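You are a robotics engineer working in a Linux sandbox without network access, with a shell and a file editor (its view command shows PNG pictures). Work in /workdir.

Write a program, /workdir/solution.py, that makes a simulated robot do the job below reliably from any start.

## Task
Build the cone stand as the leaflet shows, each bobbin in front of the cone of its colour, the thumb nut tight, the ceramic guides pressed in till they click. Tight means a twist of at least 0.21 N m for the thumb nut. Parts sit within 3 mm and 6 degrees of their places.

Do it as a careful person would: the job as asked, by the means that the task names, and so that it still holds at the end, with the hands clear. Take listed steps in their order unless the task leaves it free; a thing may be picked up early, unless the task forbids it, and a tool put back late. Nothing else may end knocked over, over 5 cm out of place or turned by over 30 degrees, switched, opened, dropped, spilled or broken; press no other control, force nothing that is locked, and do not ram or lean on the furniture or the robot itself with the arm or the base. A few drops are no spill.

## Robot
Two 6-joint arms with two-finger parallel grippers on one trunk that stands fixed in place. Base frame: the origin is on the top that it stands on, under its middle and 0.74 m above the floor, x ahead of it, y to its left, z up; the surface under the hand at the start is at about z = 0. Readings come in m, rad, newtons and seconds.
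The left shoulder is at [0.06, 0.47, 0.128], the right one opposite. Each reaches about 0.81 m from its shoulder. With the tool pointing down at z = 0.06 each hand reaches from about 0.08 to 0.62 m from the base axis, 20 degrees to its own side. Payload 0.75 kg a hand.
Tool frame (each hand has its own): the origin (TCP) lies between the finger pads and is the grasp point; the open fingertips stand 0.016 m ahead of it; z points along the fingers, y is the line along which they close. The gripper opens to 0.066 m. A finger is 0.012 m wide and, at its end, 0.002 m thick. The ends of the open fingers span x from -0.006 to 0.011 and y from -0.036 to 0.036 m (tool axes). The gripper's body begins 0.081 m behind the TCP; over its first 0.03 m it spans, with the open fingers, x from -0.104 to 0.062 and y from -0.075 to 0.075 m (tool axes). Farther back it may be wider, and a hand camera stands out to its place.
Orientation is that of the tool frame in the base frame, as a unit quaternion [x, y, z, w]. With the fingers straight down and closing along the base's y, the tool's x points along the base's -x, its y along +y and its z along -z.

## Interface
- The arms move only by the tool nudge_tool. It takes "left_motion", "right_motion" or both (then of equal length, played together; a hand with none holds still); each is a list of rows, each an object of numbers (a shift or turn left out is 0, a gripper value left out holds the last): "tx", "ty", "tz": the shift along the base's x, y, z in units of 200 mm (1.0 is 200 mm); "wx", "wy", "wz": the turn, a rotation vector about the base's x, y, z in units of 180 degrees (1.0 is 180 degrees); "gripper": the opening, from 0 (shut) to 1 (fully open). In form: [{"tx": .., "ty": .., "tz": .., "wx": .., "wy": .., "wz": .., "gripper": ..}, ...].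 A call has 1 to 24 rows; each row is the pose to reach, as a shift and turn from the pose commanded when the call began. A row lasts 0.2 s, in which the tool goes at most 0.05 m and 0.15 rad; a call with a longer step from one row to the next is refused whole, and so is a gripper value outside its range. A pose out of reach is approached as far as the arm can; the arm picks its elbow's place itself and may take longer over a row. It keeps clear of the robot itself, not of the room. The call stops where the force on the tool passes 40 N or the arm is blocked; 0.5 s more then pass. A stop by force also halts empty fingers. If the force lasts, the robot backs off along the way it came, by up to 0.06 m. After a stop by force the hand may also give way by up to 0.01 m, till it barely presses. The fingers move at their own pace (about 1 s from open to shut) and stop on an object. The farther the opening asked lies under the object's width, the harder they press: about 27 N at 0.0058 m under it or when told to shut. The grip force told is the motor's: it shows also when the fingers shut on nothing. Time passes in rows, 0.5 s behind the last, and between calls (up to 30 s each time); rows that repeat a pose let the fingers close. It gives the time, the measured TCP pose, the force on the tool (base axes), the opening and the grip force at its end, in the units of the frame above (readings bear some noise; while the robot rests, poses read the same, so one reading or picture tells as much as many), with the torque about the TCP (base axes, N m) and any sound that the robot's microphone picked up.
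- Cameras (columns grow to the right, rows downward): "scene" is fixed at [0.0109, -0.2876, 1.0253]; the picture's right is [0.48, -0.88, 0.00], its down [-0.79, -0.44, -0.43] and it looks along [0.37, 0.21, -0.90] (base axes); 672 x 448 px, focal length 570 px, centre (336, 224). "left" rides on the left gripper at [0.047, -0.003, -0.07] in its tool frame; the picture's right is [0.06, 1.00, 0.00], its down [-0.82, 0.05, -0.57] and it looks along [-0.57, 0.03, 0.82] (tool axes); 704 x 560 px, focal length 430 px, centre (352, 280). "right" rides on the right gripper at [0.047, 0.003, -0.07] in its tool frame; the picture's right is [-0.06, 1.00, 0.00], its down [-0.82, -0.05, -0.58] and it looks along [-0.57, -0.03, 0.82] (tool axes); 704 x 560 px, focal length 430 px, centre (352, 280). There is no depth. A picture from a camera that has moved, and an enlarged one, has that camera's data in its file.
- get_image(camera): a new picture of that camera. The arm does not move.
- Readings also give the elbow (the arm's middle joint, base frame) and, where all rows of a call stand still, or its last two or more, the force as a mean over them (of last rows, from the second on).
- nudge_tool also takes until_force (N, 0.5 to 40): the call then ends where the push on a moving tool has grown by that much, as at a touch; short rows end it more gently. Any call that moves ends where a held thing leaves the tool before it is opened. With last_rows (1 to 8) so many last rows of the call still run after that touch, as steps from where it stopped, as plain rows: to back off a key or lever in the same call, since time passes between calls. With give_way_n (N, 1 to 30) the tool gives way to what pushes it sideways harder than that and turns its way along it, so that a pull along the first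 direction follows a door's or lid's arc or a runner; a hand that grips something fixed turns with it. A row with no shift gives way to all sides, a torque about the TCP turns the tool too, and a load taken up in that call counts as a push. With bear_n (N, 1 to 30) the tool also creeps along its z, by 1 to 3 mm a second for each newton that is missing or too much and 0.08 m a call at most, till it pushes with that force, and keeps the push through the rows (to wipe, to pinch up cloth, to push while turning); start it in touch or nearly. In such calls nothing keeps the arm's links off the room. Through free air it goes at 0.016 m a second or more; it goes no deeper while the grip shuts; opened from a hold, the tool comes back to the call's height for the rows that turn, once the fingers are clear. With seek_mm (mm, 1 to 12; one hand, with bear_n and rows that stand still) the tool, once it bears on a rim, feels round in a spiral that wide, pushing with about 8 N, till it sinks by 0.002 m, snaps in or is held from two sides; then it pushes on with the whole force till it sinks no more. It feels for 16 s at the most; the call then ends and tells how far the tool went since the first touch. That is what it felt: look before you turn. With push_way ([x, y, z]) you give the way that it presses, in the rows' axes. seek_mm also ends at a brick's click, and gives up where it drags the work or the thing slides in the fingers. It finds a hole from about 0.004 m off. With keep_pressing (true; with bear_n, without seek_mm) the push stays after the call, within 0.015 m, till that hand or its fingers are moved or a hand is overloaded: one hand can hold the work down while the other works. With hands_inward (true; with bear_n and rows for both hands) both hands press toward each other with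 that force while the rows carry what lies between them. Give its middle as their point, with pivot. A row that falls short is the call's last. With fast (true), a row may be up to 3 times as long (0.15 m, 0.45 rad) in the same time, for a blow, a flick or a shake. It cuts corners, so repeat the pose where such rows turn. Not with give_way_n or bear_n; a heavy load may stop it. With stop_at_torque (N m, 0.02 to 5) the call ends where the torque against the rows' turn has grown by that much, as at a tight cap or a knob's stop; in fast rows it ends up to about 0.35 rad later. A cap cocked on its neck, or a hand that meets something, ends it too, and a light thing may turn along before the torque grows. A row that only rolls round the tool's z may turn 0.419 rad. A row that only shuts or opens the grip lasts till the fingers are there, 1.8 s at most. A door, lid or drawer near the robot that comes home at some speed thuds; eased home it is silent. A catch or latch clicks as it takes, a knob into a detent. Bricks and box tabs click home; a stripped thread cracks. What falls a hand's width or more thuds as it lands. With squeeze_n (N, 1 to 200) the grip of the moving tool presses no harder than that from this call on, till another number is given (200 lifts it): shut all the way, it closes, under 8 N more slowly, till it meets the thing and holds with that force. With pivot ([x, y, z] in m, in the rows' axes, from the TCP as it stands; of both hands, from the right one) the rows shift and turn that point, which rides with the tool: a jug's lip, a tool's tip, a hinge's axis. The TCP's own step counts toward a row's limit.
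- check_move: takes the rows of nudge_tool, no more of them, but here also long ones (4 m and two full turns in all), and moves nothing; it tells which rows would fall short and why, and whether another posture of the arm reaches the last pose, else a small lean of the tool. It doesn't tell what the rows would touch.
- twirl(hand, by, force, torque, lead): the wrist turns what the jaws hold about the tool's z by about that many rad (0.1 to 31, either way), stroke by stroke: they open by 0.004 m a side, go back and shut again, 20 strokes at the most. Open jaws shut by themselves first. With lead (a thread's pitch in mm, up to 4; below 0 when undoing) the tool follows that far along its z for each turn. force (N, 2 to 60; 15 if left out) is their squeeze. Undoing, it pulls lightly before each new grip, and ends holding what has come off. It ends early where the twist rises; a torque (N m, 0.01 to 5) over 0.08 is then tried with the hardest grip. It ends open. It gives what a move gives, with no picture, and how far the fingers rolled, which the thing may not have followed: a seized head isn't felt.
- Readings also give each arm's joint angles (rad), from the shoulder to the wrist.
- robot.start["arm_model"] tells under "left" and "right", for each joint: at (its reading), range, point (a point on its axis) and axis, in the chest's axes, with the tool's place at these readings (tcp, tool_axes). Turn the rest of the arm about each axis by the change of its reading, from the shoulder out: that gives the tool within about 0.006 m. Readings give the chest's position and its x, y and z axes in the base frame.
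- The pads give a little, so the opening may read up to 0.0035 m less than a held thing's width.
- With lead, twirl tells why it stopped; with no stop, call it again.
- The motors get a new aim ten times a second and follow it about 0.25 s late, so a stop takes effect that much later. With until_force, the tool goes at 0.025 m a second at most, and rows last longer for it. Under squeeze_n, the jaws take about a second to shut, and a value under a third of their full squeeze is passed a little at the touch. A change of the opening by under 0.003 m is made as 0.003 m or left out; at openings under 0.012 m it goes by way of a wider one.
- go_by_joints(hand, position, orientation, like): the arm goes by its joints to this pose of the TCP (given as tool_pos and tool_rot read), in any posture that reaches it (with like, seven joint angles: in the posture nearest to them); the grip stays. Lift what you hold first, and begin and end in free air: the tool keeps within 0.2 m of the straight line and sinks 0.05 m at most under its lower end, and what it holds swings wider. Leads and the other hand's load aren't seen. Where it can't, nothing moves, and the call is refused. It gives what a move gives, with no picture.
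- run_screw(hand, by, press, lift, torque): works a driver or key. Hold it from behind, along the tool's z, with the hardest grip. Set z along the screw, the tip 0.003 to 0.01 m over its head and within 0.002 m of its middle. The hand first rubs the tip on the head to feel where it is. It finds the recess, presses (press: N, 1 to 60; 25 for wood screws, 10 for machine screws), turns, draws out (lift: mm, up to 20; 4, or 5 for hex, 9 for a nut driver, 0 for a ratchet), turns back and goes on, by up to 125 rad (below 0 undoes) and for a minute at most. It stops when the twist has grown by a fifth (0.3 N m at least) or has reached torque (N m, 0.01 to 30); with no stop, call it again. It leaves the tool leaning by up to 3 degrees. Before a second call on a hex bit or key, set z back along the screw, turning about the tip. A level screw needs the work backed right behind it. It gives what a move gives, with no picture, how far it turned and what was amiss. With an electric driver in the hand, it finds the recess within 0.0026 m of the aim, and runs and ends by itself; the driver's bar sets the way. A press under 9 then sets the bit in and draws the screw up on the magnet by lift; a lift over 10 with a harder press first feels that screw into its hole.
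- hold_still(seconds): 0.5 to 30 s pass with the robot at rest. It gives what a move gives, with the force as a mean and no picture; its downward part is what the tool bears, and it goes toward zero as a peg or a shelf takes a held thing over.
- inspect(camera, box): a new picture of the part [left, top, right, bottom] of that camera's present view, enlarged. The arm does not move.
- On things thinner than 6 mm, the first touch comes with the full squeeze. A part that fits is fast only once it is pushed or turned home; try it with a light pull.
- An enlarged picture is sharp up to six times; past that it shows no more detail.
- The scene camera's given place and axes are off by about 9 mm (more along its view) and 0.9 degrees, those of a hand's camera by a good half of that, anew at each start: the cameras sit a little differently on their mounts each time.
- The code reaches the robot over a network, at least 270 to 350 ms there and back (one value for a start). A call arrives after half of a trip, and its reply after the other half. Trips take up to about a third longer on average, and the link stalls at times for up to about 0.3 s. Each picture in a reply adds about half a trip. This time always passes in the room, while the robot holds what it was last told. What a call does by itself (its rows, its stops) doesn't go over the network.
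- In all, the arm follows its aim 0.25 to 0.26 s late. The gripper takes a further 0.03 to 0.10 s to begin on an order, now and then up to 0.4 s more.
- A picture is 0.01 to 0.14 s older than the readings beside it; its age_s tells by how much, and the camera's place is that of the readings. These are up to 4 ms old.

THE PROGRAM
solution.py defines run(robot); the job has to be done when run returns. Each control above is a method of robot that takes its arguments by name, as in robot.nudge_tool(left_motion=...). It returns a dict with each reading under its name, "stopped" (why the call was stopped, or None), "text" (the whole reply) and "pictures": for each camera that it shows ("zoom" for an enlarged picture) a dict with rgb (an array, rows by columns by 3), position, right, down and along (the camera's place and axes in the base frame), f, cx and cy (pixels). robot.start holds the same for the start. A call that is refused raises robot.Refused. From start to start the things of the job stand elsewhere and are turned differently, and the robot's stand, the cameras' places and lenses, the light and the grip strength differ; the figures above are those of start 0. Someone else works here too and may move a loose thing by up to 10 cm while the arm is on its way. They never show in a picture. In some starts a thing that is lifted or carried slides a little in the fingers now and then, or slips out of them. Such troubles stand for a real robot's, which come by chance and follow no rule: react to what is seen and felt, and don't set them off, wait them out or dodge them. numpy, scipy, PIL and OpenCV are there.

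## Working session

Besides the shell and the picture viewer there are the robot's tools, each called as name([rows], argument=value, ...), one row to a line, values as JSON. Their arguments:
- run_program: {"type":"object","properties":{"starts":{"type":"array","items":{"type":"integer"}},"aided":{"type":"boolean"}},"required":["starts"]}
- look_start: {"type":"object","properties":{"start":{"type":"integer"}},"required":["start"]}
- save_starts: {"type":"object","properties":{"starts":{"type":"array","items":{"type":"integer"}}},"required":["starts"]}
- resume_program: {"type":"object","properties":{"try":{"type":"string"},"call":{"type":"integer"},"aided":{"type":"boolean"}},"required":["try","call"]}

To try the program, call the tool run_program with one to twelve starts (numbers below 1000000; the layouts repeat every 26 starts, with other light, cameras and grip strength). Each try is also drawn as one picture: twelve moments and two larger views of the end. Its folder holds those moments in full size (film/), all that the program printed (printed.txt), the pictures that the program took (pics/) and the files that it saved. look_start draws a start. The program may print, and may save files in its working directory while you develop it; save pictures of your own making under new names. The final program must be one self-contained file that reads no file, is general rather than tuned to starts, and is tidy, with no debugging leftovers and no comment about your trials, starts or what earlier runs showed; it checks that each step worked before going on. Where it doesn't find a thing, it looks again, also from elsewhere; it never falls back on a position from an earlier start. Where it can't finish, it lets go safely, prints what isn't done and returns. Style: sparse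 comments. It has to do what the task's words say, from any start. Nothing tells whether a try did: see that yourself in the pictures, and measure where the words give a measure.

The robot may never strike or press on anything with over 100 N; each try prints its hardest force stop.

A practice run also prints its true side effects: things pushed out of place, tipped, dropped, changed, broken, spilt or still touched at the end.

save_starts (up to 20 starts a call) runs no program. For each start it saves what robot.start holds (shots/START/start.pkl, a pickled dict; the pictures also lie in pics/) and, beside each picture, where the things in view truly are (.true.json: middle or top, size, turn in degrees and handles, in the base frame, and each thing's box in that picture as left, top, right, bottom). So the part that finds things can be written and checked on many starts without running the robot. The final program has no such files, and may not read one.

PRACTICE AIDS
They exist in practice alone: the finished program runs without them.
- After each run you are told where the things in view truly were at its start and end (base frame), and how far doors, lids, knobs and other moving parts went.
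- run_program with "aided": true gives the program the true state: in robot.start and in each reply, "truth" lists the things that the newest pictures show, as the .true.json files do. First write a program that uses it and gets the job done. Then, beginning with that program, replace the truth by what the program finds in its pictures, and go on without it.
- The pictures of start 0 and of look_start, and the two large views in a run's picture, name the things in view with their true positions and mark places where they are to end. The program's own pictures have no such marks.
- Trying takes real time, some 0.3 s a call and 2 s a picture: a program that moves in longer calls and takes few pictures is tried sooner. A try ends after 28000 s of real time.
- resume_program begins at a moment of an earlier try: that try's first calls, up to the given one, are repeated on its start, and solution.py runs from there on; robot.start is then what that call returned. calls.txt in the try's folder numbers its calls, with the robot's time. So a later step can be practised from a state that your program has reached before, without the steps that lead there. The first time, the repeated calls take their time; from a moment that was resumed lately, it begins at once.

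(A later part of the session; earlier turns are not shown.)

```bash
cd /workdir; cat src/a_geom.py src/b_parts.py src/c_belief.py
```

```text
"""Builds the cone stand with two arms, steering by model fits in the hand cameras."""
import cv2
import numpy as np
from scipy.spatial.transform import Rotation

MM = 1e-3
DEG = np.pi / 180
EX, EY, EZ = np.eye(3)


# ---------------------------------------------------------------- poses

def unit(v):
    return v / np.maximum(np.linalg.norm(v, axis=-1, keepdims=True), 1e-12)


def norm(v):
    return float(np.linalg.norm(v))


def wrap(a, period=2 * np.pi):
    return (a + period / 2) % period - period / 2


def rot(v):
    return cv2.Rodrigues(np.array(v, float))[0]


def rotvec(R):
    return Rotation.from_matrix(R).as_rotvec()


def pose(p=(0, 0, 0), R=None):
    T = np.eye(4)
    T[:3, 3] = p
    if R is not None:
        T[:3, :3] = R
    return T


def inv(T):
    return pose(-T[:3, :3].T @ T[:3, 3], T[:3, :3].T)


def apply(T, P):
    return np.asarray(P) @ T[:3, :3].T + T[:3, 3]


def shifted(T, d):
    """Shifts by d[:3] and turns by d[3:] about the pose's own origin, in the outer axes."""
    return pose(T[:3, 3] + d[:3], rot(d[3:]) @ T[:3, :3])


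def gap(A, B):
    """The step that takes B to A."""
    return np.r_[A[:3, 3] - B[:3, 3], rotvec(A[:3, :3] @ B[:3, :3].T)]


def flat_pose(x, y, z, yaw=0.0):
    return pose((x, y, z), rot(EZ * yaw))


def yaw_of(T):
    return float(np.arctan2(T[1, 0], T[0, 0]))


def turn_onto(a, b):
    axis = np.cross(a, b)
    angle = np.arctan2(norm(axis), a @ b)
    if norm(axis) < 1e-9:
        axis = np.cross(a, EX if abs(a[0]) < 0.9 else EY)
    return rot(unit(axis) * angle)


def angle_between(a, b):
    return float(np.arctan2(norm(np.cross(a, b)), a @ b))


def cross_matrix(v):
    return np.array([[0, -v[2], v[1]], [v[2], 0, -v[0]], [-v[1], v[0], 0]])


def hand_axes(heading, tilt=0.0):
    """Fingers down, the camera looking towards the heading; a tilt swings the fingers that way too."""
    return rot(EZ * heading) @ rot(-EY * tilt) @ np.diag([-1.0, 1, -1])


def spaced(low, high, step):
    return np.linspace(low, high, int(np.ceil(abs(high - low) / step - 1e-9)) + 1)


# ---------------------------------------------------------------- solids

class Lathe:
    """A solid of revolution about z. Profile rows are (radius, height, edge weight) in mm, run anticlockwise."""

    def __init__(self, profile, at=(0, 0, 0)):
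        rows = np.array(profile, float)
        self.r, self.z, self.weight = rows[:, 0] * MM, rows[:, 1] * MM, rows[:, 2]
        self.at = np.array(at, float) * MM
        self.dr, self.dz = np.roll(self.r, -1) - self.r, np.roll(self.z, -1) - self.z
        self.centre = self.at + EZ * (self.z.max() + self.z.min()) / 2
        self.radius = np.hypot(self.r.max(), np.ptp(self.z) / 2)

    def edges(self, eye, step):
        eye = eye - self.at
        out = []
        for r, z, w in zip(self.r, self.z, self.weight):
            if w > 0:
                a = np.linspace(0, 2 * np.pi, int(np.clip(2 * np.pi * r / step, 14, 72)), endpoint=False)
                c, s, o = np.cos(a), np.sin(a), np.ones_like(a)
                out.append(np.c_[r * c, r * s, z * o, -s, c, 0 * o, w * o])
        away, bearing = np.hypot(eye[0], eye[1]), np.arctan2(eye[1], eye[0])
        for r, z, dr, dz in zip(self.r, self.z, self.dr, self.dz):
            if dz < 2.5 * MM:
                continue
            cosine = (r + dr / dz * (eye[2] - z)) / max(away, 1e-9)
            if abs(cosine) < 0.97:
                n = int(np.clip(dz / step, 1, 40))
                t = (np.arange(n) + 0.5) / n
                for a in (bearing + np.arccos(cosine), bearing - np.arccos(cosine)):
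                    c, s = np.cos(a), np.sin(a)
                    along = unit(np.array([dr * c, dr * s, dz]))
                    out.append(np.c_[(r + dr * t) * c, (r + dr * t) * s, z + dz * t, np.tile(along, (n, 1)), np.ones(n)])
        out = np.vstack(out) if out else np.zeros((0, 7))
        out[:, :3] += self.at
        return out

    def hit(self, eye, D):
        """For rays eye + t D: the least t at which they meet the solid."""
        e = eye - self.at
        a2, b2, c2 = (D[:, :2] ** 2).sum(1)[:, None], (D[:, :2] @ e[:2])[:, None], e[:2] @ e[:2]
        dz = D[:, 2:3]
        steep = np.abs(self.dz) > 1e-6
        k = self.dr[steep] / self.dz[steep]
        r0 = self.r[steep] + k * (e[2] - self.z[steep])
        a, b, c = a2 - (k * dz) ** 2, b2 - r0 * k * dz, c2 - r0 ** 2
        best = np.full(len(D), np.inf)
        with np.errstate(all='ignore'):
            root = np.sqrt(b * b - a * c)
            for t in ((-b - root) / a, (-b + root) / a):
                s = (e[2] + t * dz - self.z[steep]) / self.dz[steep]
                best = np.minimum(best, np.where((s >= 0) & (s <= 1) & (t > 0), t, np.inf).min(1))
            if not steep.all():
                t = (self.z[~steep] - e[2]) / dz
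                s = (np.sqrt(a2 * t * t + 2 * b2 * t + c2) - self.r[~steep]) / self.dr[~steep]
                best = np.minimum(best, np.where((s >= 0) & (s <= 1) & (t > 0), t, np.inf).min(1))
        return best

    def distance(self, P):
        """From the outer wall and the ends; the bore counts as solid."""
        P = P - self.at
        r, z = np.hypot(P[:, 0], P[:, 1]), P[:, 2]
        top = self.z.argmax() + 1
        side = r - np.interp(z, self.z[1:top], self.r[1:top])
        ends = np.maximum(self.z.min() - z, z - self.z.max())
        return np.hypot(np.maximum(side, 0), np.maximum(ends, 0)) + np.minimum(np.maximum(side, ends), 0)

    def skin(self, step):
        out = []
        for r, z, dr, dz in zip(self.r, self.z, self.dr, self.dz):
            for t in spaced(0, 1, step / max(np.hypot(dr, dz), 1e-6))[:-1]:
                a = spaced(0, 2 * np.pi, step / max(r + dr * t, step))[:-1]
                out.append(np.c_[np.cos(a), np.sin(a), 0 * a] * (r + dr * t) + EZ * (z + dz * t))
        return np.vstack(out) + self.at


class Box:
    """A block with rounded edges, in mm. Weights are those of its outline, its inner creases and its foot."""

    def __init__(self, low, high, rounding=0.0, weights=(1, 0.5, 0.5)):
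        low, high = np.array(low, float) * MM, np.array(high, float) * MM
        self.centre, self.half = (low + high) / 2, (high - low) / 2
        self.rounding, self.weights = rounding * MM, weights
        self.radius = norm(self.half)

    def edges(self, eye, step):
        eye = eye - self.centre
        core = self.half - self.rounding
        out = [np.zeros((0, 7))]
        for k in range(3):
            i, j = (k + 1) % 3, (k + 2) % 3
            if core[k] < 1.2 * MM:
                continue
            n = int(np.clip(2 * core[k] / step, 1, 40))
            for si in (-1, 1):
                for sj in (-1, 1):
                    u, v = si * eye[i] - core[i], sj * eye[j] - core[j]
                    faces = int(u > self.rounding) + int(v > self.rounding)
                    if faces == 0:
                        continue
                    foot = (i == 2 and si < 0) or (j == 2 and sj < 0)
                    w = self.weights[2 if foot else faces - 1]
                    if w == 0:
                        continue
                    normal = unit(np.array([1.0, 1.0] if faces == 2 else [abs(v), abs(u)]))
                    rows = np.zeros((n, 7))
                    rows[:, k] = ((np.arange(n) + 0.5) / n * 2 - 1) * core[k]
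                    rows[:, i] = si * (core[i] + self.rounding * normal[0])
                    rows[:, j] = sj * (core[j] + self.rounding * normal[1])
                    rows[:, 3 + k], rows[:, 6] = 1, w
                    out.append(rows)
        out = np.vstack(out)
        out[:, :3] += self.centre
        return out

    def hit(self, eye, D):
        half = self.half - 0.45 * self.rounding
        with np.errstate(all='ignore'):
            a, b = (self.centre - half - eye) / D, (self.centre + half - eye) / D
        near, far = np.minimum(a, b).max(1), np.maximum(a, b).min(1)
        return np.where((near < far) & (near > 0), near, np.inf)

    def distance(self, P):
        d = np.abs(P - self.centre) - self.half
        return np.linalg.norm(np.maximum(d, 0), axis=1) + np.minimum(d.max(1), 0)

    def skin(self, step):
        P = np.stack(np.meshgrid(*[spaced(-h, h, step) for h in self.half]), -1).reshape(-1, 3)
        return P[(np.abs(P) > self.half - 1e-9).any(1)] + self.centre


class Wire:
    """A chain of straight edges, in mm."""

    def __init__(self, *points):
        self.points = np.array(points, float) * MM
        self.centre = self.points.mean(0)

    def edges(self, eye, step):
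        out = []
        for a, b in zip(self.points[:-1], self.points[1:]):
            n = int(np.clip(norm(b - a) / step, 1, 25))
            t = (np.arange(n)[:, None] + 0.5) / n
            out.append(np.c_[a + t * (b - a), np.tile(unit(b - a), (n, 1)), np.ones(n)])
        return np.vstack(out)


class Shape:
    """Solids, and marks that show as edges but hide nothing."""

    def __init__(self, *solids, marks=()):
        self.solids, self.marks = solids, tuple(marks)
        self.skin = np.vstack([s.skin(7 * MM) for s in solids]) if solids else np.zeros((1, 3))
        self.low, self.high = self.skin.min(0), self.skin.max(0)
        self.centre = (self.low + self.high) / 2
        self.radius = float(np.linalg.norm(self.skin - self.centre, axis=1).max()) + MM

    def edges(self, eye, depth_step):
        return np.vstack([s.edges(eye, depth_step * norm(eye - s.centre)) for s in self.solids + self.marks])

    def hit(self, eye, D):
        best = np.full(len(D), np.inf)
        length2 = (D * D).sum(1)
        for s in self.solids:
            c = s.centre - eye
            close = np.flatnonzero(c @ c - (D @ c) ** 2 / length2 < s.radius ** 2)
            if len(close):
                best[close] = np.minimum(best[close], s.hit(eye, D[close]))
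        return best

    def distance(self, P):
        return np.min([s.distance(P) for s in self.solids], 0)


class Squashed(Shape):
    """A soft shape, pressed to a share of its width along one way."""

    def __init__(self, shape, way, share):
        super().__init__(*shape.solids)
        self.press = np.eye(3) - (1 - share) * np.outer(way, way)
        self.undo = np.linalg.inv(self.press)

    def edges(self, eye, depth_step):
        e = super().edges(self.undo @ eye, depth_step)
        return np.c_[e[:, :3] @ self.press, unit(e[:, 3:6] @ self.press), e[:, 6]]

    def hit(self, eye, D):
        return super().hit(self.undo @ eye, D @ self.undo)
# ---------------------------------------------------------------- the kit, in mm

TRAY_TOP, PLATE_TOP = 9, 14.1
BOSSES, PINS, SOCKET = ((-68, 10), (68, 10)), ((-26, -45), (26, -45)), (0, 10)


def block(x, y, half, top):
    return Box((x - half, y - half, TRAY_TOP), (x + half, y + half, top), 0.7, (1, 0.7, 0.7))


def peg(x, y, radius, top):
    return Lathe([(0, TRAY_TOP, 0), (radius, TRAY_TOP, 0), (radius, top, 0), (0, top, 0)], (x, y, 0))


def base_shape():
    z, y, wall, hole = PLATE_TOP, SOCKET[1], 14.3, 7.3
    boss = [(5.25, z, 0), (15, z, 0.5), (13, 31.5, 0.7), (12.5, 32, 0), (5.85, 32, 0), (5.25, 31.4, 1)]
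    pin = [(0, z, 0), (2.6, z, 0.3), (2.6, 29, 0), (1.7, 30, 0.5), (0, 30, 0)]
    return Shape(Box((-120, -65, 1), (120, 65, z), 4.6, (1, 0, 0.3)),
                 *[Lathe(boss, (*at, 0)) for at in BOSSES], *[Lathe(pin, (*at, 0)) for at in PINS],
                 Box((-wall, y - wall, z), (-hole, y + wall, 42), 0.8), Box((hole, y - wall, z), (wall, y + wall, 42), 0.8),
                 Box((-hole, y - wall, z), (hole, y - hole, 42), 0.8), Box((-hole, y + hole, z), (hole, y + wall, 42), 0.8),
                 marks=[Box((-118.6, -63.6, 0), (118.6, 63.6, 1), 0, (0, 0, 0.5))])


def turned(*profile):
    return Shape(Lathe(profile))


def circle(radius, x, y, z):
    return Lathe([(radius, z, 1), (radius, z, 0)], (x, y, 0))


SHAPES = {
    'base': base_shape(),
    'left tray': Shape(Box((-120, -125, 0), (120, 125, TRAY_TOP), 1), block(0, -90, 13.6, 31), block(80, -90, 13.6, 31),
                       *[peg(x, y, 4, 14) for x, y in ((0, -5), (0, 85), (-78, 48), (-78, 105), (85, -5), (85, 85))],
                       peg(-82, -96, 12, 17), peg(-82, -18, 12, 17)),
    'right tray': Shape(Box((-125, -120, 0), (115, 120, TRAY_TOP), 1), block(75, -70, 16.6, 39),
                        block(0, 25, 9, 18), block(0, 80, 9, 18),
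                        *[Box((-100, y - 5, TRAY_TOP), (-50, y + 5, 17), 0.7) for y in (-35, 35)],
                        peg(0, -30, 2, 14), peg(0, -85, 2, 14), peg(70, 75, 3, 14), peg(70, 5, 7.5, 17)),
    'spindle': turned((0, 0, 0), (4, 0, 0.5), (5, 1, 0.5), (5, 104, 0.7), (4, 105, 1), (0, 105, 0)),
    'dish': turned((5.55, 0, 0), (28.3, 0, 0), (29, 0.7, 1), (29, 11, 1), (26.2, 11, 0.5), (26.2, 4.1, 0.3), (5.55, 4.1, 0.5)),
    'felt': turned((6.4, 0, 0), (23.3, 0, 0), (24, 0.7, 1), (24, 5.3, 1), (23.3, 6, 0.2), (6.4, 6, 0.2), (5.7, 5.3, 1), (5.7, 0.7, 0)),
    'holder': turned((6.2, 0, 0.3), (13.6, 0, 0), (14, 0.4, 1), (9.55, 35.3, 1), (8.8, 36, 0.3), (6.25, 36, 0.2), (5.5, 35.25, 1),
                     (5.5, 0.7, 0.7)),
    'cone': turned((14, 0, 0), (23, 0, 0), (25.2, 1.6, 0.5), (18.4, 69.8, 0.4), (16, 73, 0.3), (10.05, 73, 1), (9.05, 82, 1),
                   (6.3, 82, 1)),
    'bobbin': turned((3.05, 0, 0), (13, 0, 0.6), (13, 1.1, 0.4), (12.2, 1.1, 0.6), (12.2, 9.85, 0), (13, 9.85, 0.7), (13, 11, 0.7),
                     (11.7, 11, 1), (6, 11, 1), (3.05, 11, 0.7)),
    'mast': Shape(Box((-7, -7, 0), (7, 7, 200), 0.3, (1, 1, 1)), Box((-5, -5, 200), (5, 5, 207.4), 0.1, (1, 1, 0.5)),
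                  Lathe([(0, 207.4, 0), (3.9, 207.4, 0), (3.9, 223.2, 0.3), (2.95, 224.2, 1), (0, 224.2, 0)])),
    'guide arm': Shape(Box((-82, -12, 0), (82, 12, 9), 0.4, (1, 1, 1)),
                       marks=[circle(5.35, -68, 0, 9), circle(5.35, 68, 0, 9), Box((-5.7, -5.7, 9), (5.7, 5.7, 9), 0, (1, 1, 1))]),
    'washer': turned((5, 0, 0), (11.6, 0, 0), (12, 0.4, 1), (12, 3.6, 1), (11.6, 4, 0.5), (4.95, 4, 0.5), (4.5, 3.55, 1), (4.5, 0.4, 0)),
    'nut': turned((4.3, 0, 0), (10, 0, 0.5), (10, 6.4, 0), (15.9, 7, 1), (15.9, 17.6, 1), (15.3, 18.2, 0.3), (5, 18.2, 0.3), (4.3, 17.5, 1)),
    'guide': turned((2, 0, 0.5), (3.9, 0, 0.5), (4.65, 0.7, 1), (4.65, 7, 0.3), (8, 7, 1), (8, 15, 1), (7, 16, 0.4), (4, 16, 0.5),
                    (1.95, 13.1, 0.5)),
}

# Where each part belongs on its tray: kind, x, y, height of its foot, turn in degrees.
TRAYS = {
    'left tray': [('spindle', 0, -90, 9, 0), ('spindle', 80, -90, 9, 0), ('dish', 0, -5, 9, 0), ('dish', 0, 85, 9, 0),
                  ('felt', -82, -96, 17, 0), ('felt', -82, -18, 17, 0), ('holder', -78, 48, 9, 0),
                  ('holder', -78, 105, 9, 0), ('cone', 85, -5, 9, 0), ('cone', 85, 85, 9, 0)],
    'right tray': [('bobbin', 0, -30, 9, 0), ('bobbin', 0, -85, 9, 0), ('mast', 75, -70, 9, 0), ('guide arm', -75, 0, 17, 90),
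                   ('washer', 70, 5, 17, 0), ('nut', 70, 75, 9, 0), ('guide', 0, 25, 11, 0), ('guide', 0, 80, 11, 0)],
}

# Log colours beside the trays' wood: brightness, red less green, blue less green.
WOOD = np.array([5.1, 0.13, -0.31])
COLOURS = {
    'base': {'olive': (-0.25, -0.02, -0.1)}, 'left tray': {'wood': (0, 0, 0)}, 'right tray': {'wood': (0, 0, 0)},
    'spindle': {'steel': (-0.45, -0.02, 0.08)}, 'mast': {'steel': (-0.55, -0.08, 0.14)},
    'dish': {'black': (-1.13, -0.09, 0.24)}, 'felt': {'red': (-0.8, 1.04, 0.12)}, 'holder': {'white': (-0.25, -0.04, 0.08)},
    'cone': {'brown': (-1.09, 0.35, -0.33), 'blue': (-1.12, -0.33, 0.61)},
    'bobbin': {'brown': (-0.66, 0.16, -0.07), 'blue': (-0.62, -0.28, 0.47)},
    'guide arm': {'steel': (-0.04, -0.1, 0.22)}, 'washer': {'brass': (-0.77, 0.16, -0.56)},
    'nut': {'black': (-1.18, -0.08, 0.19)}, 'guide': {'white': (0.04, -0.06, 0.17)},
}

# The tilts, in degrees, at which a loose thing can rest.
TILTS = {'holder': (0, 97.1), 'guide': (0, 90, 180), 'cone': (0, 95.5), 'spindle': (0, 90), 'mast': (0, 90),
         'dish': (0, 180), 'nut': (0, 180)}
# How far either way to try the heading of a thing that is not round.
HEADINGS = {'base': 90, 'left tray': 30, 'right tray': 30, 'mast': 180, 'guide arm': 90}


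# How a part is held: height of the fingertips on it, its width there, and the turn after which it repeats (0: round).
HOLDS = {'bobbin': (5, 26, 0), 'spindle': (85, 10, 0), 'dish': (6.5, 58, 0), 'felt': (3, 48, 0), 'holder': (22, 22.5, 0),
         'cone': (55, 39.8, 0), 'mast': (155, 14, 90), 'guide arm': (4, 24, 180), 'washer': (2, 24, 0), 'nut': (9, 32, 0),
         'guide': (11, 15.8, 0)}
SQUEEZE = {'felt': 5}
PITCH = 1.25 * MM


def resting(shape, heading, tilt, x, y, level):
    """The pose at which a shape rests on a level with its middle over x, y."""
    R = rot(EZ * heading) @ rot(EY * tilt)
    middle = R @ shape.centre
    return pose((x - middle[0], y - middle[1], level - (shape.skin @ R[2]).min()), R)


# One finger in tool axes, y counted outwards from its tip's inner face.
FINGER_BACK = ((-21, 5.4, -39.4), (-1.4, 0, 16.7), (9.3, 0, 16.7))
FINGER_FRONT = ((9.9, 0.6, 13.7), (19.4, 22.8, -35))
FINGER_OUTLINE = ((-26, 6.7, -53.4), (-1.4, 0, 16.7), (9.3, 0, 16.7), (9.9, 0.6, 13.7), (19.4, 22.8, -35), (19.4, 90, -35), (-26, 160, -53.4))
TIP = np.array([4, 0, 15]) * MM


def finger_points(points, opening, side):
    return (np.array(points, float) + EY * opening / 2 / MM) * (1, side, 1)


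def finger_shape(opening):
    return Shape(marks=[Wire(*finger_points(line, opening, side)) for line in (FINGER_BACK, FINGER_FRONT) for side in (-1, 1)])


BODY_POINTS = np.vstack([Box(low, high).skin(13 * MM) for low, high in (
    ((-38, -75, -111), (38, 75, -81)), ((-108, -28, -165), (-38, 28, -83)),
    ((30, -14, -100), (64, 14, -62)), ((-40, -45, -215), (40, 45, -111)))])
FINGER_POINTS = np.array([(x, y, 16.7 - s) for s in (0, 3, 6, 10, 15, 21, 28, 36, 45, 55, 65, 75, 85)
                          for x in spaced(-1.4 - 0.35 * s, 9.3 + 0.2 * s, 4 + s / 8)
                          for y in spaced(0.096 * s, 2 + 0.42 * s, 4 + s / 8)])


def hand_points(opening):
    """Points on the gripper in tool axes, and the room that each should be given."""
    P = np.vstack([BODY_POINTS] + [finger_points(FINGER_POINTS, opening, side) * MM for side in (-1, 1)])
    return P, np.clip(0.07 * (10 * MM - P[:, 2]), 0, 7 * MM)
# ---------------------------------------------------------------- what is believed

def doubt(shift, turn=0.0, pivot=(0, 0, 0)):
    """The covariance of a pose that may be off by so many mm and degrees, turning about a point beside its origin."""
    L = np.diag(np.r_[np.ones(3) * shift * MM, np.ones(3) * turn * DEG])
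    L[:3, 3:] = cross_matrix(pivot) @ L[3:, 3:]
    return L @ L.T


class Belief:
    """One Kalman filter over the errors of all frames: joints, hands, cameras and things."""

    def __init__(self):
        self.frames, self.P = [], np.zeros((0, 0))

    def add(self, frame):
        self.frames.append(frame)
        self.P = np.pad(self.P, (0, 6))
        return slice(len(self.P) - 6, len(self.P))

    def factor(self, H):
        """Writes the errors H x as L z with z of unit spread; G z is then the error of all frames."""
        scale = np.tile(np.repeat([1.0, 0.05], 3), len(H) // 6)[:, None]
        PH = self.P @ (H * scale).T
        value, axes = np.linalg.eigh(H * scale @ PH)
        keep = value > (0.01 * MM) ** 2
        size, axes = np.sqrt(value[keep]), axes[:, keep]
        return axes * size / scale, PH @ axes / size

    def update(self, G, z, cov):
        step = G @ z
        for frame in self.frames:
            frame.correct(step[frame.slot])
        self.P -= G @ (np.eye(len(z)) - cov) @ G.T


class Frame:
    """A pose that rides on a parent. Its error is a shift and a turn in the parent's axes."""

    def __init__(self, belief, parent, local, cov):
        self.belief, self.slot = belief, belief.add(self)
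        self.reset(parent, local, cov)

    def reset(self, parent, local, cov):
        self.parent, self.local = parent, local.copy()
        self.fade(0.0, cov)

    def fade(self, kept, cov):
        P = self.belief.P
        P[self.slot] *= kept
        P[:, self.slot] *= kept
        P[self.slot, self.slot] += cov

    def loosen(self, cov):
        self.fade(1.0, cov)

    def tie(self, M):
        """Adds M x to this frame's error."""
        P = self.belief.P
        P[self.slot] += M @ P
        P[:, self.slot] += P @ M.T

    def correct(self, step):
        self.local = shifted(self.local, step)

    @property
    def T(self):
        return self.local if self.parent is None else self.parent.T @ self.local

    def motion(self, point):
        """How a point on this frame moves and turns with the errors of all frames."""
        if self.parent is None:
            M, R = np.zeros((6, len(self.belief.P))), np.eye(3)
        else:
            M, R = self.parent.motion(point), self.parent.T[:3, :3]
        M[:, self.slot] += np.block([[R, cross_matrix(self.T[:3, 3] - point) @ R], [0 * R, R]])
        return M

    def rides_on(self, frame):
        return self is frame or (isinstance(self.parent, Frame) and self.parent.rides_on(frame))


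class Thing(Frame):
    def __init__(self, belief, kind):
        super().__init__(belief, None, np.eye(4), doubt(0))
        self.kind, self.shape = kind, SHAPES.get(kind)
        self.large = kind in ('base', 'left tray', 'right tray')
        self.known = self.fitted = self.sought = False
        self.colour = self.arm = None
        self.support = 0.0

    def put(self, T, cov, parent=None):
        self.reset(parent, T if parent is None else inv(parent.T) @ T, cov)
        self.known = True

    def at(self, x=0.0, y=0.0, z=0.0):
        return apply(self.T, np.array([x, y, z]) * MM)

    @property
    def axis(self):
        return self.T[:3, 2]

    @property
    def middle(self):
        return apply(self.T, self.shape.centre)
```

```bash
cd /workdir; cat src/d_vision.py src/e_arm.py
```

```text
# ---------------------------------------------------------------- pictures

class Body:
    """A shape at a pose, as a picture is compared with it. `spread` maps a fit's unknowns to its shift and turn."""

    def __init__(self, shape, T, spread=None, traced=True):
        self.shape, self.T, self.spread, self.traced = shape, T.copy(), spread, traced
        self.support = self.seen = 0.0


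class View:
    BINS = 8

    def __init__(self, picture, camera):
        self.rgb = np.ascontiguousarray(picture['rgb'])
        self.h, self.w = self.rgb.shape[:2]
        self.f, self.c = picture['f'], np.array([picture['cx'], picture['cy']]) - 0.5
        self.camera, self.T = camera, camera.T
        self.blocked = np.zeros((self.h, self.w), bool)
        self.smooth = cv2.GaussianBlur(np.log(self.rgb.astype(np.float32) + 40), (0, 0), 0.8)
        self.gx = cv2.Sobel(self.smooth, cv2.CV_32F, 1, 0, scale=1 / 8)
        self.gy = cv2.Sobel(self.smooth, cv2.CV_32F, 0, 1, scale=1 / 8)
        self.floor = max(0.004, 1.6 * float(np.median(np.sqrt((self.gx[::3, ::3] ** 2 + self.gy[::3, ::3] ** 2).sum(2)))))
        self.maps = None

    def project(self, P):
        C = (np.asarray(P) - self.T[:3, 3]) @ self.T[:3, :3]
        return self.f * C[..., :2] / np.maximum(C[..., 2:], 1e-4) + self.c

    def rays(self, uv):
        d = (np.asarray(uv, float) - self.c) / self.f
        return np.concatenate([d, np.ones_like(d[..., :1])], -1) @ self.T[:3, :3].T

    def on_level(self, uv, z):
        d = self.rays(uv)
        return self.T[:3, 3] + d * (z - self.T[2, 3]) / np.minimum(d[..., 2:], -1e-3)

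    def clear(self, uv, margin=3):
        x, y = np.rint(uv[..., 0]).astype(int), np.rint(uv[..., 1]).astype(int)
        inside = (x >= margin) & (x < self.w - margin) & (y >= margin) & (y < self.h - margin)
        return inside & ~self.blocked[np.clip(y, 0, self.h - 1), np.clip(x, 0, self.w - 1)]

    def distances(self):
        """Per edge direction, the distance in pixels to the nearest edge that runs that way."""
        if self.maps is None:
            xx, xy, yy = (self.gx ** 2).sum(2), (self.gx * self.gy).sum(2), (self.gy ** 2).sum(2)
            phi = 0.5 * np.arctan2(2 * xy, xx - yy)
            size = np.sqrt(0.5 * (xx + yy + np.hypot(2 * xy, xx - yy))) * (300 / self.floor)
            size = np.minimum(size, 30000)
            edge = cv2.Canny((size * np.cos(phi)).astype(np.int16), (size * np.sin(phi)).astype(np.int16),
                             500, 1000, L2gradient=True) > 0
            ys, xs = np.nonzero(edge & ~self.blocked)
            self.maps = np.empty((self.BINS, self.h, self.w), np.float32)
            for k in range(self.BINS):
                near = np.abs(wrap(phi[ys, xs] - k * np.pi / self.BINS, np.pi)) < 0.9 * np.pi / self.BINS
                empty = np.ones((self.h, self.w), np.uint8)
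                empty[ys[near], xs[near]] = 0
                self.maps[k] = np.minimum(cv2.distanceTransform(empty, cv2.DIST_L2, 3), 99)
        return self.maps

    def nearness(self, uv, normal, width):
        """How near each model point lies to an edge of its direction, 0 to 1."""
        k = np.rint(np.arctan2(normal[..., 1], normal[..., 0]) / np.pi * self.BINS).astype(int) % self.BINS
        x, y = np.rint(uv[..., 0]).astype(int), np.rint(uv[..., 1]).astype(int)
        d = self.distances()[k, np.clip(y, 0, self.h - 1), np.clip(x, 0, self.w - 1)]
        return np.where(self.clear(uv, 1), 1 / (1 + (d / width) ** 2), 0.3)

    def edges_across(self, uv, normal, reach):
        """Along each normal: offsets of the edges found there and their strengths, 0 to 1."""
        d = np.arange(-reach - 1, reach + 1.01, 0.5, dtype=np.float32)
        at = (uv[:, None] + d[None, :, None] * normal[:, None]).astype(np.float32)
        gx, gy = (cv2.remap(g, at, None, cv2.INTER_CUBIC, borderMode=cv2.BORDER_REPLICATE) for g in (self.gx, self.gy))
        nx, ny = normal[:, None, None, 0], normal[:, None, None, 1]
        g = np.sqrt(((gx * nx + gy * ny) ** 2).sum(2))
        side = np.sqrt(((gy * nx - gx * ny) ** 2).sum(2))
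        a, b, c = g[:, :-2], g[:, 1:-1], g[:, 2:]
        peak = (b >= a) & (b > c) & (side[:, 1:-1] < 0.6 * b + 0.5 * self.floor)
        offset = d[1:-1] + 0.25 * (a - c) / np.minimum(a - 2 * b + c, -1e-9) * peak
        b = np.maximum(b - 0.6 * self.floor, 0)
        return offset, peak * b / (b + 3 * self.floor)


def camera_pose(picture):
    R = np.column_stack([picture['right'], picture['down'], picture['along']])
    u, _, vt = np.linalg.svd(R)
    return pose(picture['position'], u @ vt)


def first_hit(bodies, eye, D):
    best = np.full(len(D), np.inf)
    length2 = (D * D).sum(1)
    for b in bodies:
        c = apply(b.T, b.shape.centre) - eye
        close = np.flatnonzero(c @ c - (D @ c) ** 2 / length2 < b.shape.radius ** 2)
        if len(close):
            best[close] = np.minimum(best[close], b.shape.hit(apply(inv(b.T), eye), D[close] @ b.T[:3, :3]))
    return best


def trace(view, bodies, step=6, whole=False):
    """The edge points of the bodies that face the camera: place, tangent, weight and owner."""
    eye = view.T[:3, 3]
    found = [np.zeros((0, 8))]
    for i, b in enumerate(bodies):
        if b.traced:
            e = b.shape.edges(apply(inv(b.T), eye), step / view.f)
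            P = apply(b.T, e[:, :3])
            keep = (view.clear(view.project(P)) | whole) & ((P - eye) @ view.T[:3, 2] > 0.02)
            found.append(np.c_[P, e[:, 3:6] @ b.T[:3, :3].T, e[:, 6], np.full(len(e), i)][keep])
    e = np.vstack(found)
    D = e[:, :3] - eye
    depth = np.linalg.norm(D, axis=1)
    across = np.cross(D, e[:, 3:6]) / depth[:, None]
    shown = np.linalg.norm(across, axis=1) > 0.25
    across = unit(across) * (depth * 0.7 / view.f)[:, None]
    limit = 1 - (1.5 * MM + 2 * depth / view.f) / depth
    both = first_hit(bodies, eye, np.vstack([D + across, D - across])).reshape(2, -1)
    e = e[shown & (both.max(0) > limit)]
    return e[:, :3], e[:, 3:6], e[:, 6], e[:, 7].astype(int)


class Fit:
    """Moves the camera and the bodies, within their spreads, till the model's edges lie on the picture's."""

    def __init__(self, view, bodies, spread):
        self.view, self.bodies, self.spread = view, bodies, spread
        self.start = view.T.copy(), [b.T.copy() for b in bodies]
        self.z = np.zeros(spread.shape[1])
        self.score, self.cov = 0.0, np.eye(len(self.z))

    def put(self, z):
        self.z = z
        self.view.T = shifted(self.start[0], self.spread @ z)
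        for b, T in zip(self.bodies, self.start[1]):
            if b.spread is not None:
                b.T = shifted(T, b.spread @ z)

    def sample(self, step):
        self.P, self.tangent, self.weight, self.owner = trace(self.view, self.bodies, step)
        self.local = np.zeros_like(self.P)
        for i in np.unique(self.owner):
            self.local[self.owner == i] = apply(inv(self.bodies[i].T), self.P[self.owner == i])

    def linearise(self):
        """Picture places, normals and the motion of each point with each unknown."""
        view, P = self.view, self.P
        for i in np.unique(self.owner):
            P[self.owner == i] = apply(self.bodies[i].T, self.local[self.owner == i])
        R, eye = view.T[:3, :3], view.T[:3, 3]
        C = (P - eye) @ R
        lens = (R.T[None, :2] - C[:, :2, None] / C[:, 2, None, None] * R[:, 2]) * (view.f / C[:, 2])[:, None, None]
        t = unit(np.einsum('nij,nj->ni', lens, self.tangent))

        def motion(rows, origin):
            return np.concatenate([lens[rows], np.cross((P[rows] - origin)[:, None], lens[rows])], 2)

        J = -motion(slice(None), eye) @ self.spread
        for i in np.unique(self.owner):
            b, rows = self.bodies[i], self.owner == i
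            if b.spread is not None:
                J[rows] += motion(rows, b.T[:3, 3]) @ b.spread
        return view.project(P), np.c_[-t[:, 1], t[:, 0]], J

    def search(self, seed, count=400, rounds=7):
        """A coarse search by chance over the whole spread. Returns a few different good guesses."""
        self.sample(9)
        if len(self.P) < 8:
            return [self.z]
        uv, normal, J = self.linearise()
        rng = np.random.default_rng(seed)
        pick = rng.permutation(len(uv))[:220]
        uv, normal, J, w = uv[pick], normal[pick], J[pick], self.weight[pick] / self.weight[pick].sum()
        gain, axes = np.linalg.eigh(np.einsum('nik,nil->kl', J, J) / len(uv))
        gain = np.sqrt(np.maximum(gain, 1e-9))
        Z = rng.normal(size=(3 * count, len(self.z))) * 1.2 * (gain > 1.5) @ axes.T
        Z[0] = 0
        first = np.clip(0.4 * gain.max(), 2.0, 14)
        for width in np.geomspace(first, 1.5, rounds):
            moved = uv + (Z @ J.reshape(-1, len(self.z)).T).reshape(len(Z), -1, 2)
            score = self.view.nearness(moved, normal, width) @ w - 0.002 * ((Z + self.z) ** 2).sum(1)
            best = Z[np.argsort(-score)[:count // 10]]
            jitter = np.minimum(0.8 * width / gain, 0.7) * rng.normal(size=(count, len(self.z))) @ axes.T
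            Z = np.vstack([best, best[(rng.random(count) ** 2 * len(best)).astype(int)] + jitter])
        guesses = []
        for z in best:
            if len(guesses) < 3 and all(norm((z - other) @ axes * gain) > 3 for other in guesses):
                guesses.append(z)
        return [self.z + z for z in guesses]

    def refine(self, widths=(3, 2, 1.4, 1, 0.8, 0.7)):
        for n, width in enumerate(widths):
            if n % 3 == 0:
                self.sample(6)
            if len(self.P) < 6:
                self.score = 0.0
                for b in self.bodies:
                    b.support, b.seen = 0.0, 0
                return self
            uv, normal, J = self.linearise()
            A = np.einsum('ni,nik->nk', normal, J)
            offset, strength = self.view.edges_across(uv, normal, np.ceil(2.5 * width + 1))
            dz, rows = np.zeros_like(self.z), np.arange(len(uv))
            for _ in range(3):
                like = strength ** 2 / (1 + ((offset - (A @ dz)[:, None]) / (1.3 * width)) ** 2) ** 2
                k = like.argmax(1)
                w = self.weight * like[rows, k] / 1.0 ** 2
                H = (A.T * w) @ A + np.eye(len(dz))
                dz = np.linalg.solve(H, A.T @ (w * offset[rows, k]) - self.z)
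            self.put(self.z + dz)
        self.miss = offset[rows, k] - A @ dz
        self.uv, self.normal = uv + J @ dz, normal
        self.match = (strength > 0.2).astype(float) * np.exp(-0.5 * ((offset - (A @ dz)[:, None]) / 1.0) ** 2)
        self.match = self.match.max(1)
        self.cov = np.linalg.inv(H)
        for i, b in enumerate(self.bodies):
            rows = self.owner == i
            b.seen = float(self.weight[rows].sum())
            b.support = float(self.match[rows] @ self.weight[rows] / (b.seen + 2))
        self.score = float(self.match @ self.weight / (self.weight.sum() + 2))
        return self

    def solve(self, tries=1, enough=0.8):
        results = []
        for seed in range(tries):
            if seed % 2:
                self.put(np.random.default_rng(seed).normal(size=len(self.z)))
            for z in self.search(seed):
                self.put(z)
                self.refine((3, 2, 1.2))
                results.append((self.score - 0.002 * self.z @ self.z, self.z))
            self.put(max(results, key=lambda r: r[0])[1])
            if self.refine((1.5, 1, 0.7)).score > enough:
                break
        return self


def tone(rgb):
    v = np.log(np.maximum(rgb, 0) + 10)
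    return np.stack([v.mean(-1), v[..., 0] - v[..., 1], v[..., 2] - v[..., 1]], -1)


def likeness(tones, wanted):
    tolerance = np.array([0.45, 0.11, 0.13]) + 0.15 * np.abs(wanted) * (0, 1, 1)
    return np.exp(-0.5 * (((tones - wanted) / tolerance) ** 2).sum(-1))


def surface_tones(view, bodies, body, count=10):
    """The tones of a grid of pixels that show this body."""
    corners = view.project(apply(body.T, body.shape.skin))
    low, high = np.clip(corners.min(0), 0, (view.w, view.h)), np.clip(corners.max(0), 0, (view.w, view.h))
    uv = np.stack(np.meshgrid(*np.linspace(low, high, count + 2)[1:-1].T), -1).reshape(-1, 2)
    uv = uv[view.clear(uv)]
    D, eye = view.rays(uv), view.T[:3, 3]
    own = first_hit([body], eye, D)
    uv = np.rint(uv[np.isfinite(own) & (own <= first_hit(bodies, eye, D))]).astype(int)
    return tone(np.exp(view.smooth[uv[:, 1], uv[:, 0]]) - 40)


def scan(view, shape, poses, tile, width, painted):
    """Slides the shape about each pose by up to half a tile. Returns the poses at which edges and colour fit, best first."""
    def paint(uv):
        x, y = np.rint(np.clip(uv, 0, (view.w - 1, view.h - 1))).astype(int).T
        return painted[y, x].T

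    inside = shape.skin[np.random.default_rng(0).permutation(len(shape.skin))[:24]] * 0.75 + 0.25 * shape.centre
    results = []
    for T in poses:
        depth = norm(apply(T, shape.centre) - view.T[:3, 3])
        line = spaced(-tile / 2, tile / 2, 1.2 * width * depth / view.f)
        shifts = np.stack(np.meshgrid(line, line, 0.0), -1).reshape(-1, 1, 3)
        uv = view.project(apply(T, inside) + shifts)
        clear = view.clear(uv, 1)
        colour = np.where(clear, paint(uv), 0.3).mean(1) * (clear.mean(1) > 0.25)
        shifts, colour = shifts[colour > 0.33], colour[colour > 0.33]
        if not len(colour):
            continue
        P, tangent, weight, _ = trace(view, [Body(shape, T)], max(6, 0.12 * shape.radius * view.f / depth), whole=True)
        if len(P) < 8:
            continue
        normal = unit(view.project(P + MM * tangent) - view.project(P))[:, ::-1] * (-1, 1)
        uv = view.project(P + shifts)
        contrast = np.abs(paint(uv + 1.3 * width * normal) - paint(uv - 1.3 * width * normal))
        edges = view.nearness(uv, normal, width) + np.where(view.clear(uv, 1), contrast, 0.1)
        score = edges @ weight / weight.sum() + 0.4 * colour
        results.append((score.max(), pose(shifts[score.argmax(), 0]) @ T))
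    return sorted(results, key=lambda r: -r[0])
# ---------------------------------------------------------------- arms

class Trouble(Exception):
    """A step did not go as planned."""


class NoWay(Trouble):
    """A move cannot be made; nothing has moved."""


class Lost(Exception):
    """The job cannot go on."""


class Lag:
    """Learns by how much each joint trails its aim: an offset of the command, each joint's sag and its friction."""

    OFFSET = np.repeat([5 * MM, 0.012], 3) ** 2
    SAG = (np.array([2, 10, 5, 3, 4, 2]) * 1e-3) ** 2
    FRICTION = (np.array([1, 5, 2, 1, 1, 1]) * 1e-3) ** 2

    def __init__(self):
        self.x = np.r_[np.zeros(12), np.array([2.5, 17, 7, 2, 4, 3]) * 1e-3]
        self.P = np.diag(np.r_[self.OFFSET, self.SAG, self.FRICTION])

    @staticmethod
    def terms(T, J, way):
        inverse = np.linalg.inv(J)
        return np.hstack([inverse[:, :3], inverse[:, 3:] @ T[:3, :3], np.eye(6), np.diag(way)])

    def lead(self, T, J, way):
        return self.terms(T, J, way) @ self.x

    def wander(self, share):
        self.P += share * np.diag(np.r_[np.zeros(6), self.SAG, 0.5 * self.FRICTION])

    def restart(self):
        """After a stop the robot's command is the measured pose."""
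        self.x[:6] = self.P[:6] = self.P[:, :6] = 0
        self.P[:6, :6] = 0.3 * np.diag(self.OFFSET)
        self.wander(0.5)

    def learn(self, T, J, way, trailed, stuck):
        H, scatter = self.terms(T, J, way), np.linalg.inv(J) * np.repeat([0.7 * MM, 0.005], 3)
        noise = scatter @ scatter.T + np.diag((0.3 * self.x[12:] * stuck) ** 2)
        gain = self.P @ H.T @ np.linalg.inv(H @ self.P @ H.T + noise)
        self.x += gain @ np.clip(trailed - H @ self.x, -0.03, 0.03)
        self.x[12:] = np.clip(self.x[12:], 1e-3, 0.03)
        self.P -= gain @ H @ self.P


class Arm(Frame):
    """One arm. Its error as a frame is that of its joint readings; `hand` takes up what these don't explain."""

    JOINTS = [0, 1, 3, 4, 5, 6]
    FULL = 0.066
    SLACK = doubt(0.8, 0.15)

    def __init__(self, robot, belief, name):
        self.robot, self.name = robot, name
        model, chest = robot.start['arm_model'][name], np.array(robot.start['chest position'])
        self.limits = np.array(model['range'])[self.JOINTS]
        self.points = np.array(model['point'])[self.JOINTS] + chest
        self.axes = unit(np.array(model['axis'])[self.JOINTS])
        self.home = pose(model['tcp'] + chest, Rotation.from_matrix(np.transpose(model['tool_axes'])).as_matrix())
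        self.q = self.q_home = np.array(model['at'])[self.JOINTS]
        self.shoulder = self.points[1]
        self.offset, self.lag = np.zeros(6), Lag()
        J = self.jacobian(self.q)[:3]
        super().__init__(belief, None, np.eye(4), np.linalg.inv(np.eye(6) / (3 * DEG) ** 2 + J.T @ J / (5 * MM) ** 2))
        self.mount = inv(self.home) @ camera_pose(robot.start['pictures'][name])
        self.hand = Frame(belief, self, np.eye(4), self.SLACK)
        self.camera = Frame(belief, self.hand, self.mount, doubt(6, 0.5))
        self.fingers = Thing(belief, 'fingers')
        self.fingers.put(self.hand.T, doubt(0.3, 0.2), self.hand)
        self.load, self.parked, self.snaps = None, False, 0
        self.read(robot.start)
        self.command = self.fk(self.q)

    @property
    def T(self):
        return self.fk(self.q + self.offset)

    @property
    def tool(self):
        return self.hand.T

    def motion(self, point):
        M = np.zeros((6, len(self.belief.P)))
        M[:, self.slot] = self.jacobian(self.q + self.offset, point)
        return M

    def correct(self, step):
        self.offset = self.offset + step

    def chain(self, q):
        T, origins, axes = np.eye(4), [], []
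        for p, a, turn in zip(self.points, self.axes, q - self.q_home):
            origins.append(T[:3, :3] @ p + T[:3, 3])
            axes.append(T[:3, :3] @ a)
            R = rot(a * turn)
            T = T @ pose(p - R @ p, R)
        return T @ self.home, np.array(origins), np.array(axes)

    def fk(self, q):
        return self.chain(q)[0]

    def tool_at(self, q):
        return self.fk(q + self.offset) @ self.hand.local

    def jacobian(self, q, point=None):
        T, origins, axes = self.chain(q)
        return np.vstack([np.cross(axes, (T[:3, 3] if point is None else point) - origins).T, axes.T])

    def ik(self, T, q):
        for _ in range(25):
            now, origins, axes = self.chain(q)
            e = gap(T, now)
            if norm(e) < 1e-5:
                return q
            J = np.vstack([np.cross(axes, now[:3, 3] - origins).T, axes.T])
            step = np.linalg.solve(J.T @ J + 1e-5 * np.eye(6), J.T @ e)
            q = q + step * min(1, 0.5 / norm(step))
        return None

    def stretch(self, T):
        """How far the wrist stands from the shoulder."""
        return norm(T[:3, 3] - 0.2 * T[:3, 2] - self.shoulder)

    def bearing(self, point):
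        return float(np.arctan2(point[1] - self.shoulder[1], point[0] - self.shoulder[0]))

    def joints_for(self, T, seed=None):
        """The readings at which the tool truly stands at T, or None where it can't."""
        if self.stretch(T) > 0.592:
            return None
        if seed is None:
            seed = np.array([0, 0.2, 1.2, 0, 1.7, 0])
            seed[0] = self.q_home[0] + self.axes[0, 2] * (self.bearing(T[:3, 3] - 0.2 * T[:3, 2]) - self.bearing(self.home[:3, 3]))
            now, _, axes = self.chain(seed)
            seed[5] = rotvec(turn_onto(T[:3, 2], now[:3, 2]) @ T[:3, :3] @ now[:3, :3].T) @ axes[5]
        q = self.ik(T @ inv(self.hand.local), seed + self.offset)
        if q is None:
            return None
        q = q - self.offset
        low, high = self.limits[:, 0] + 0.05, self.limits[:, 1] - 0.05
        low[2], low[4] = 0.4, 0.25
        return q if (q > low).all() and (q < high).all() else None

    def line(self, goal, q=None, step=0.03, turn=0.1):
        """Joint readings along a straight line to the goal, or None where it leaves the arm's reach."""
        q = self.q if q is None else q
        start, path = self.tool_at(q), []
        d = gap(goal, start)
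        n = int(max(1, np.ceil(norm(d[:3]) / step), np.ceil(norm(d[3:]) / turn)))
        for i in range(1, n + 1):
            q = self.joints_for(shifted(start, d * i / n), q)
            if q is None:
                return None
            path.append(q)
        return path

    def stand_at(self, q):
        kept = np.exp(-norm(q - self.q) / 0.8 - 0.003)
        self.hand.local = shifted(np.eye(4), gap(self.hand.local, np.eye(4)) * kept)
        self.hand.fade(kept, (1 - kept ** 2) * self.SLACK)
        self.q = q

    def read(self, reply):
        key = self.name + '_'
        T = pose(reply[key + 'tool_pos'], Rotation.from_quat(reply[key + 'tool_rot']).as_matrix())
        coarse = np.array(reply[key + 'joint angles'])[self.JOINTS]
        weight = np.r_[np.full(3, 1 / 0.1e-3), np.full(3, 1 / 0.7e-3)]
        J = self.jacobian(coarse) * weight[:, None]
        self.stand_at(coarse + np.linalg.solve(J.T @ J + np.eye(6) / 1e-3 ** 2, J.T @ (gap(T, self.fk(coarse)) * weight)))
        self.opening = reply[key + 'opening']
        self.force = np.array(reply.get(key + 'mean force', reply[key + 'ft_force']))
        self.twist = float(np.array(reply[key + 'torque']) @ T[:3, 2])
        self.snaps += any(word in str(reply.get('heard')) for word in ('snap', 'click'))

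    def view(self, picture):
        q = self.ik(camera_pose(picture) @ inv(self.mount), self.q)
        self.stand_at(self.q if q is None else q)
        self.fingers.shape = finger_shape(self.opening)
        return View(picture, self.camera)

    def hide_fingers(self, view):
        mask = np.zeros((view.h, view.w), np.uint8)
        for side in (-1, 1):
            uv = view.project(apply(self.fingers.T, finger_points(FINGER_OUTLINE, self.opening, side) * MM))
            cv2.fillPoly(mask, [np.rint(uv).astype(np.int32)], 1)
            cv2.polylines(mask, [np.rint(uv).astype(np.int32)], True, 1, int(3 + view.f / 70))
        view.blocked = mask > 0
        return view

    def send(self, aims, grip=None, **options):
        """Plays joint aims as rows. Returns why it stopped, or None."""
        poses, last = [], self.command
        for q in aims:
            T = self.fk(q)
            d = gap(T, last)
            n = int(max(1, np.ceil(norm(d[:3]) / 0.049), np.ceil(norm(d[3:]) / 0.147)))
            poses += [shifted(last, d * i / n) for i in range(1, n + 1)]
            last = T
        while poses:
            rows = []
            for T in poses[:24]:
                d = gap(T, self.command)
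                if rows and norm(d[3:]) > 2.9:
                    break
                rows.append(dict(zip(('tx', 'ty', 'tz', 'wx', 'wy', 'wz'), map(float, np.r_[d[:3] / 0.2, d[3:] / np.pi]))))
                if grip is not None:
                    rows[-1]['gripper'] = float(np.clip(grip / self.FULL, 0, 1))
            stopped = self.play(rows, poses[len(rows) - 1], **options)
            poses = poses[len(rows):]
            if stopped:
                return stopped
        return None

    def play(self, rows, command, **options):
        try:
            reply = self.robot.nudge_tool(**{self.name + '_motion': rows}, **options)
        except self.robot.Refused as refusal:
            raise Trouble(f'a move of the {self.name} arm was refused: {refusal}')
        self.read(reply)
        self.command, self.parked = command, False
        if reply['stopped']:
            self.command = self.fk(self.q)
            self.lag.restart()
        return reply['stopped']

    def grip(self, opening, **options):
        self.play([{'gripper': float(np.clip(opening / self.FULL, 0, 1))}] * 2, self.command, **options)

    def holds(self, part):
        give = 9 if part.kind in SQUEEZE else 4.5
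        return -give < self.opening / MM - HOLDS[part.kind][1] < 3.5

    def led(self, q, way):
        return q + self.lag.lead(self.fk(q), self.jacobian(q), way)

    def follow(self, path, grip=None, learn=True, **options):
        """Follows joint readings, leading each joint by its lag. Learns from the move unless it is one in touch."""
        aims, way, before = [], np.zeros(6), self.q
        for q0, q in zip([before] + path, path):
            way = np.where(np.abs(q - q0) > 2e-4, np.clip((q - q0) / 1.5e-3, -1, 1), way)
            aims.append(self.led(q, way))
        stopped = self.send(aims + [aims[-1], self.led(path[-1], 0.5 * way)], grip, **options)
        self.lag.wander(0.015 + 0.3 * min(norm((self.q - before)[:5]), 1.5))
        if learn and not stopped:
            stuck = np.abs(self.q - before) < 1e-3
            self.lag.learn(self.fk(self.q), self.jacobian(self.q), way, aims[-1] - self.q, stuck)
        if self.load and ('left the tool' in str(stopped) or not self.holds(self.load)):
            raise Trouble(f'the {self.load.kind} slipped in the fingers')
        return stopped

    def go(self, goal, step=0.03, **options):
        path = self.line(goal, step=step, turn=3.3 * step)
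        if path is None:
            raise NoWay(f'the {self.name} arm cannot reach {np.round(goal[:3, 3], 3)}')
        return self.follow(path, **options)

    def settle(self, goal, across=0.8 * MM, tries=4):
        for _ in range(tries):
            d = gap(goal, self.tool)
            if norm(d[:2]) < across and abs(d[2]) < 1.5 * across and norm(d[3:]) < 0.8 * DEG:
                break
            self.go(goal, 0.015)
```

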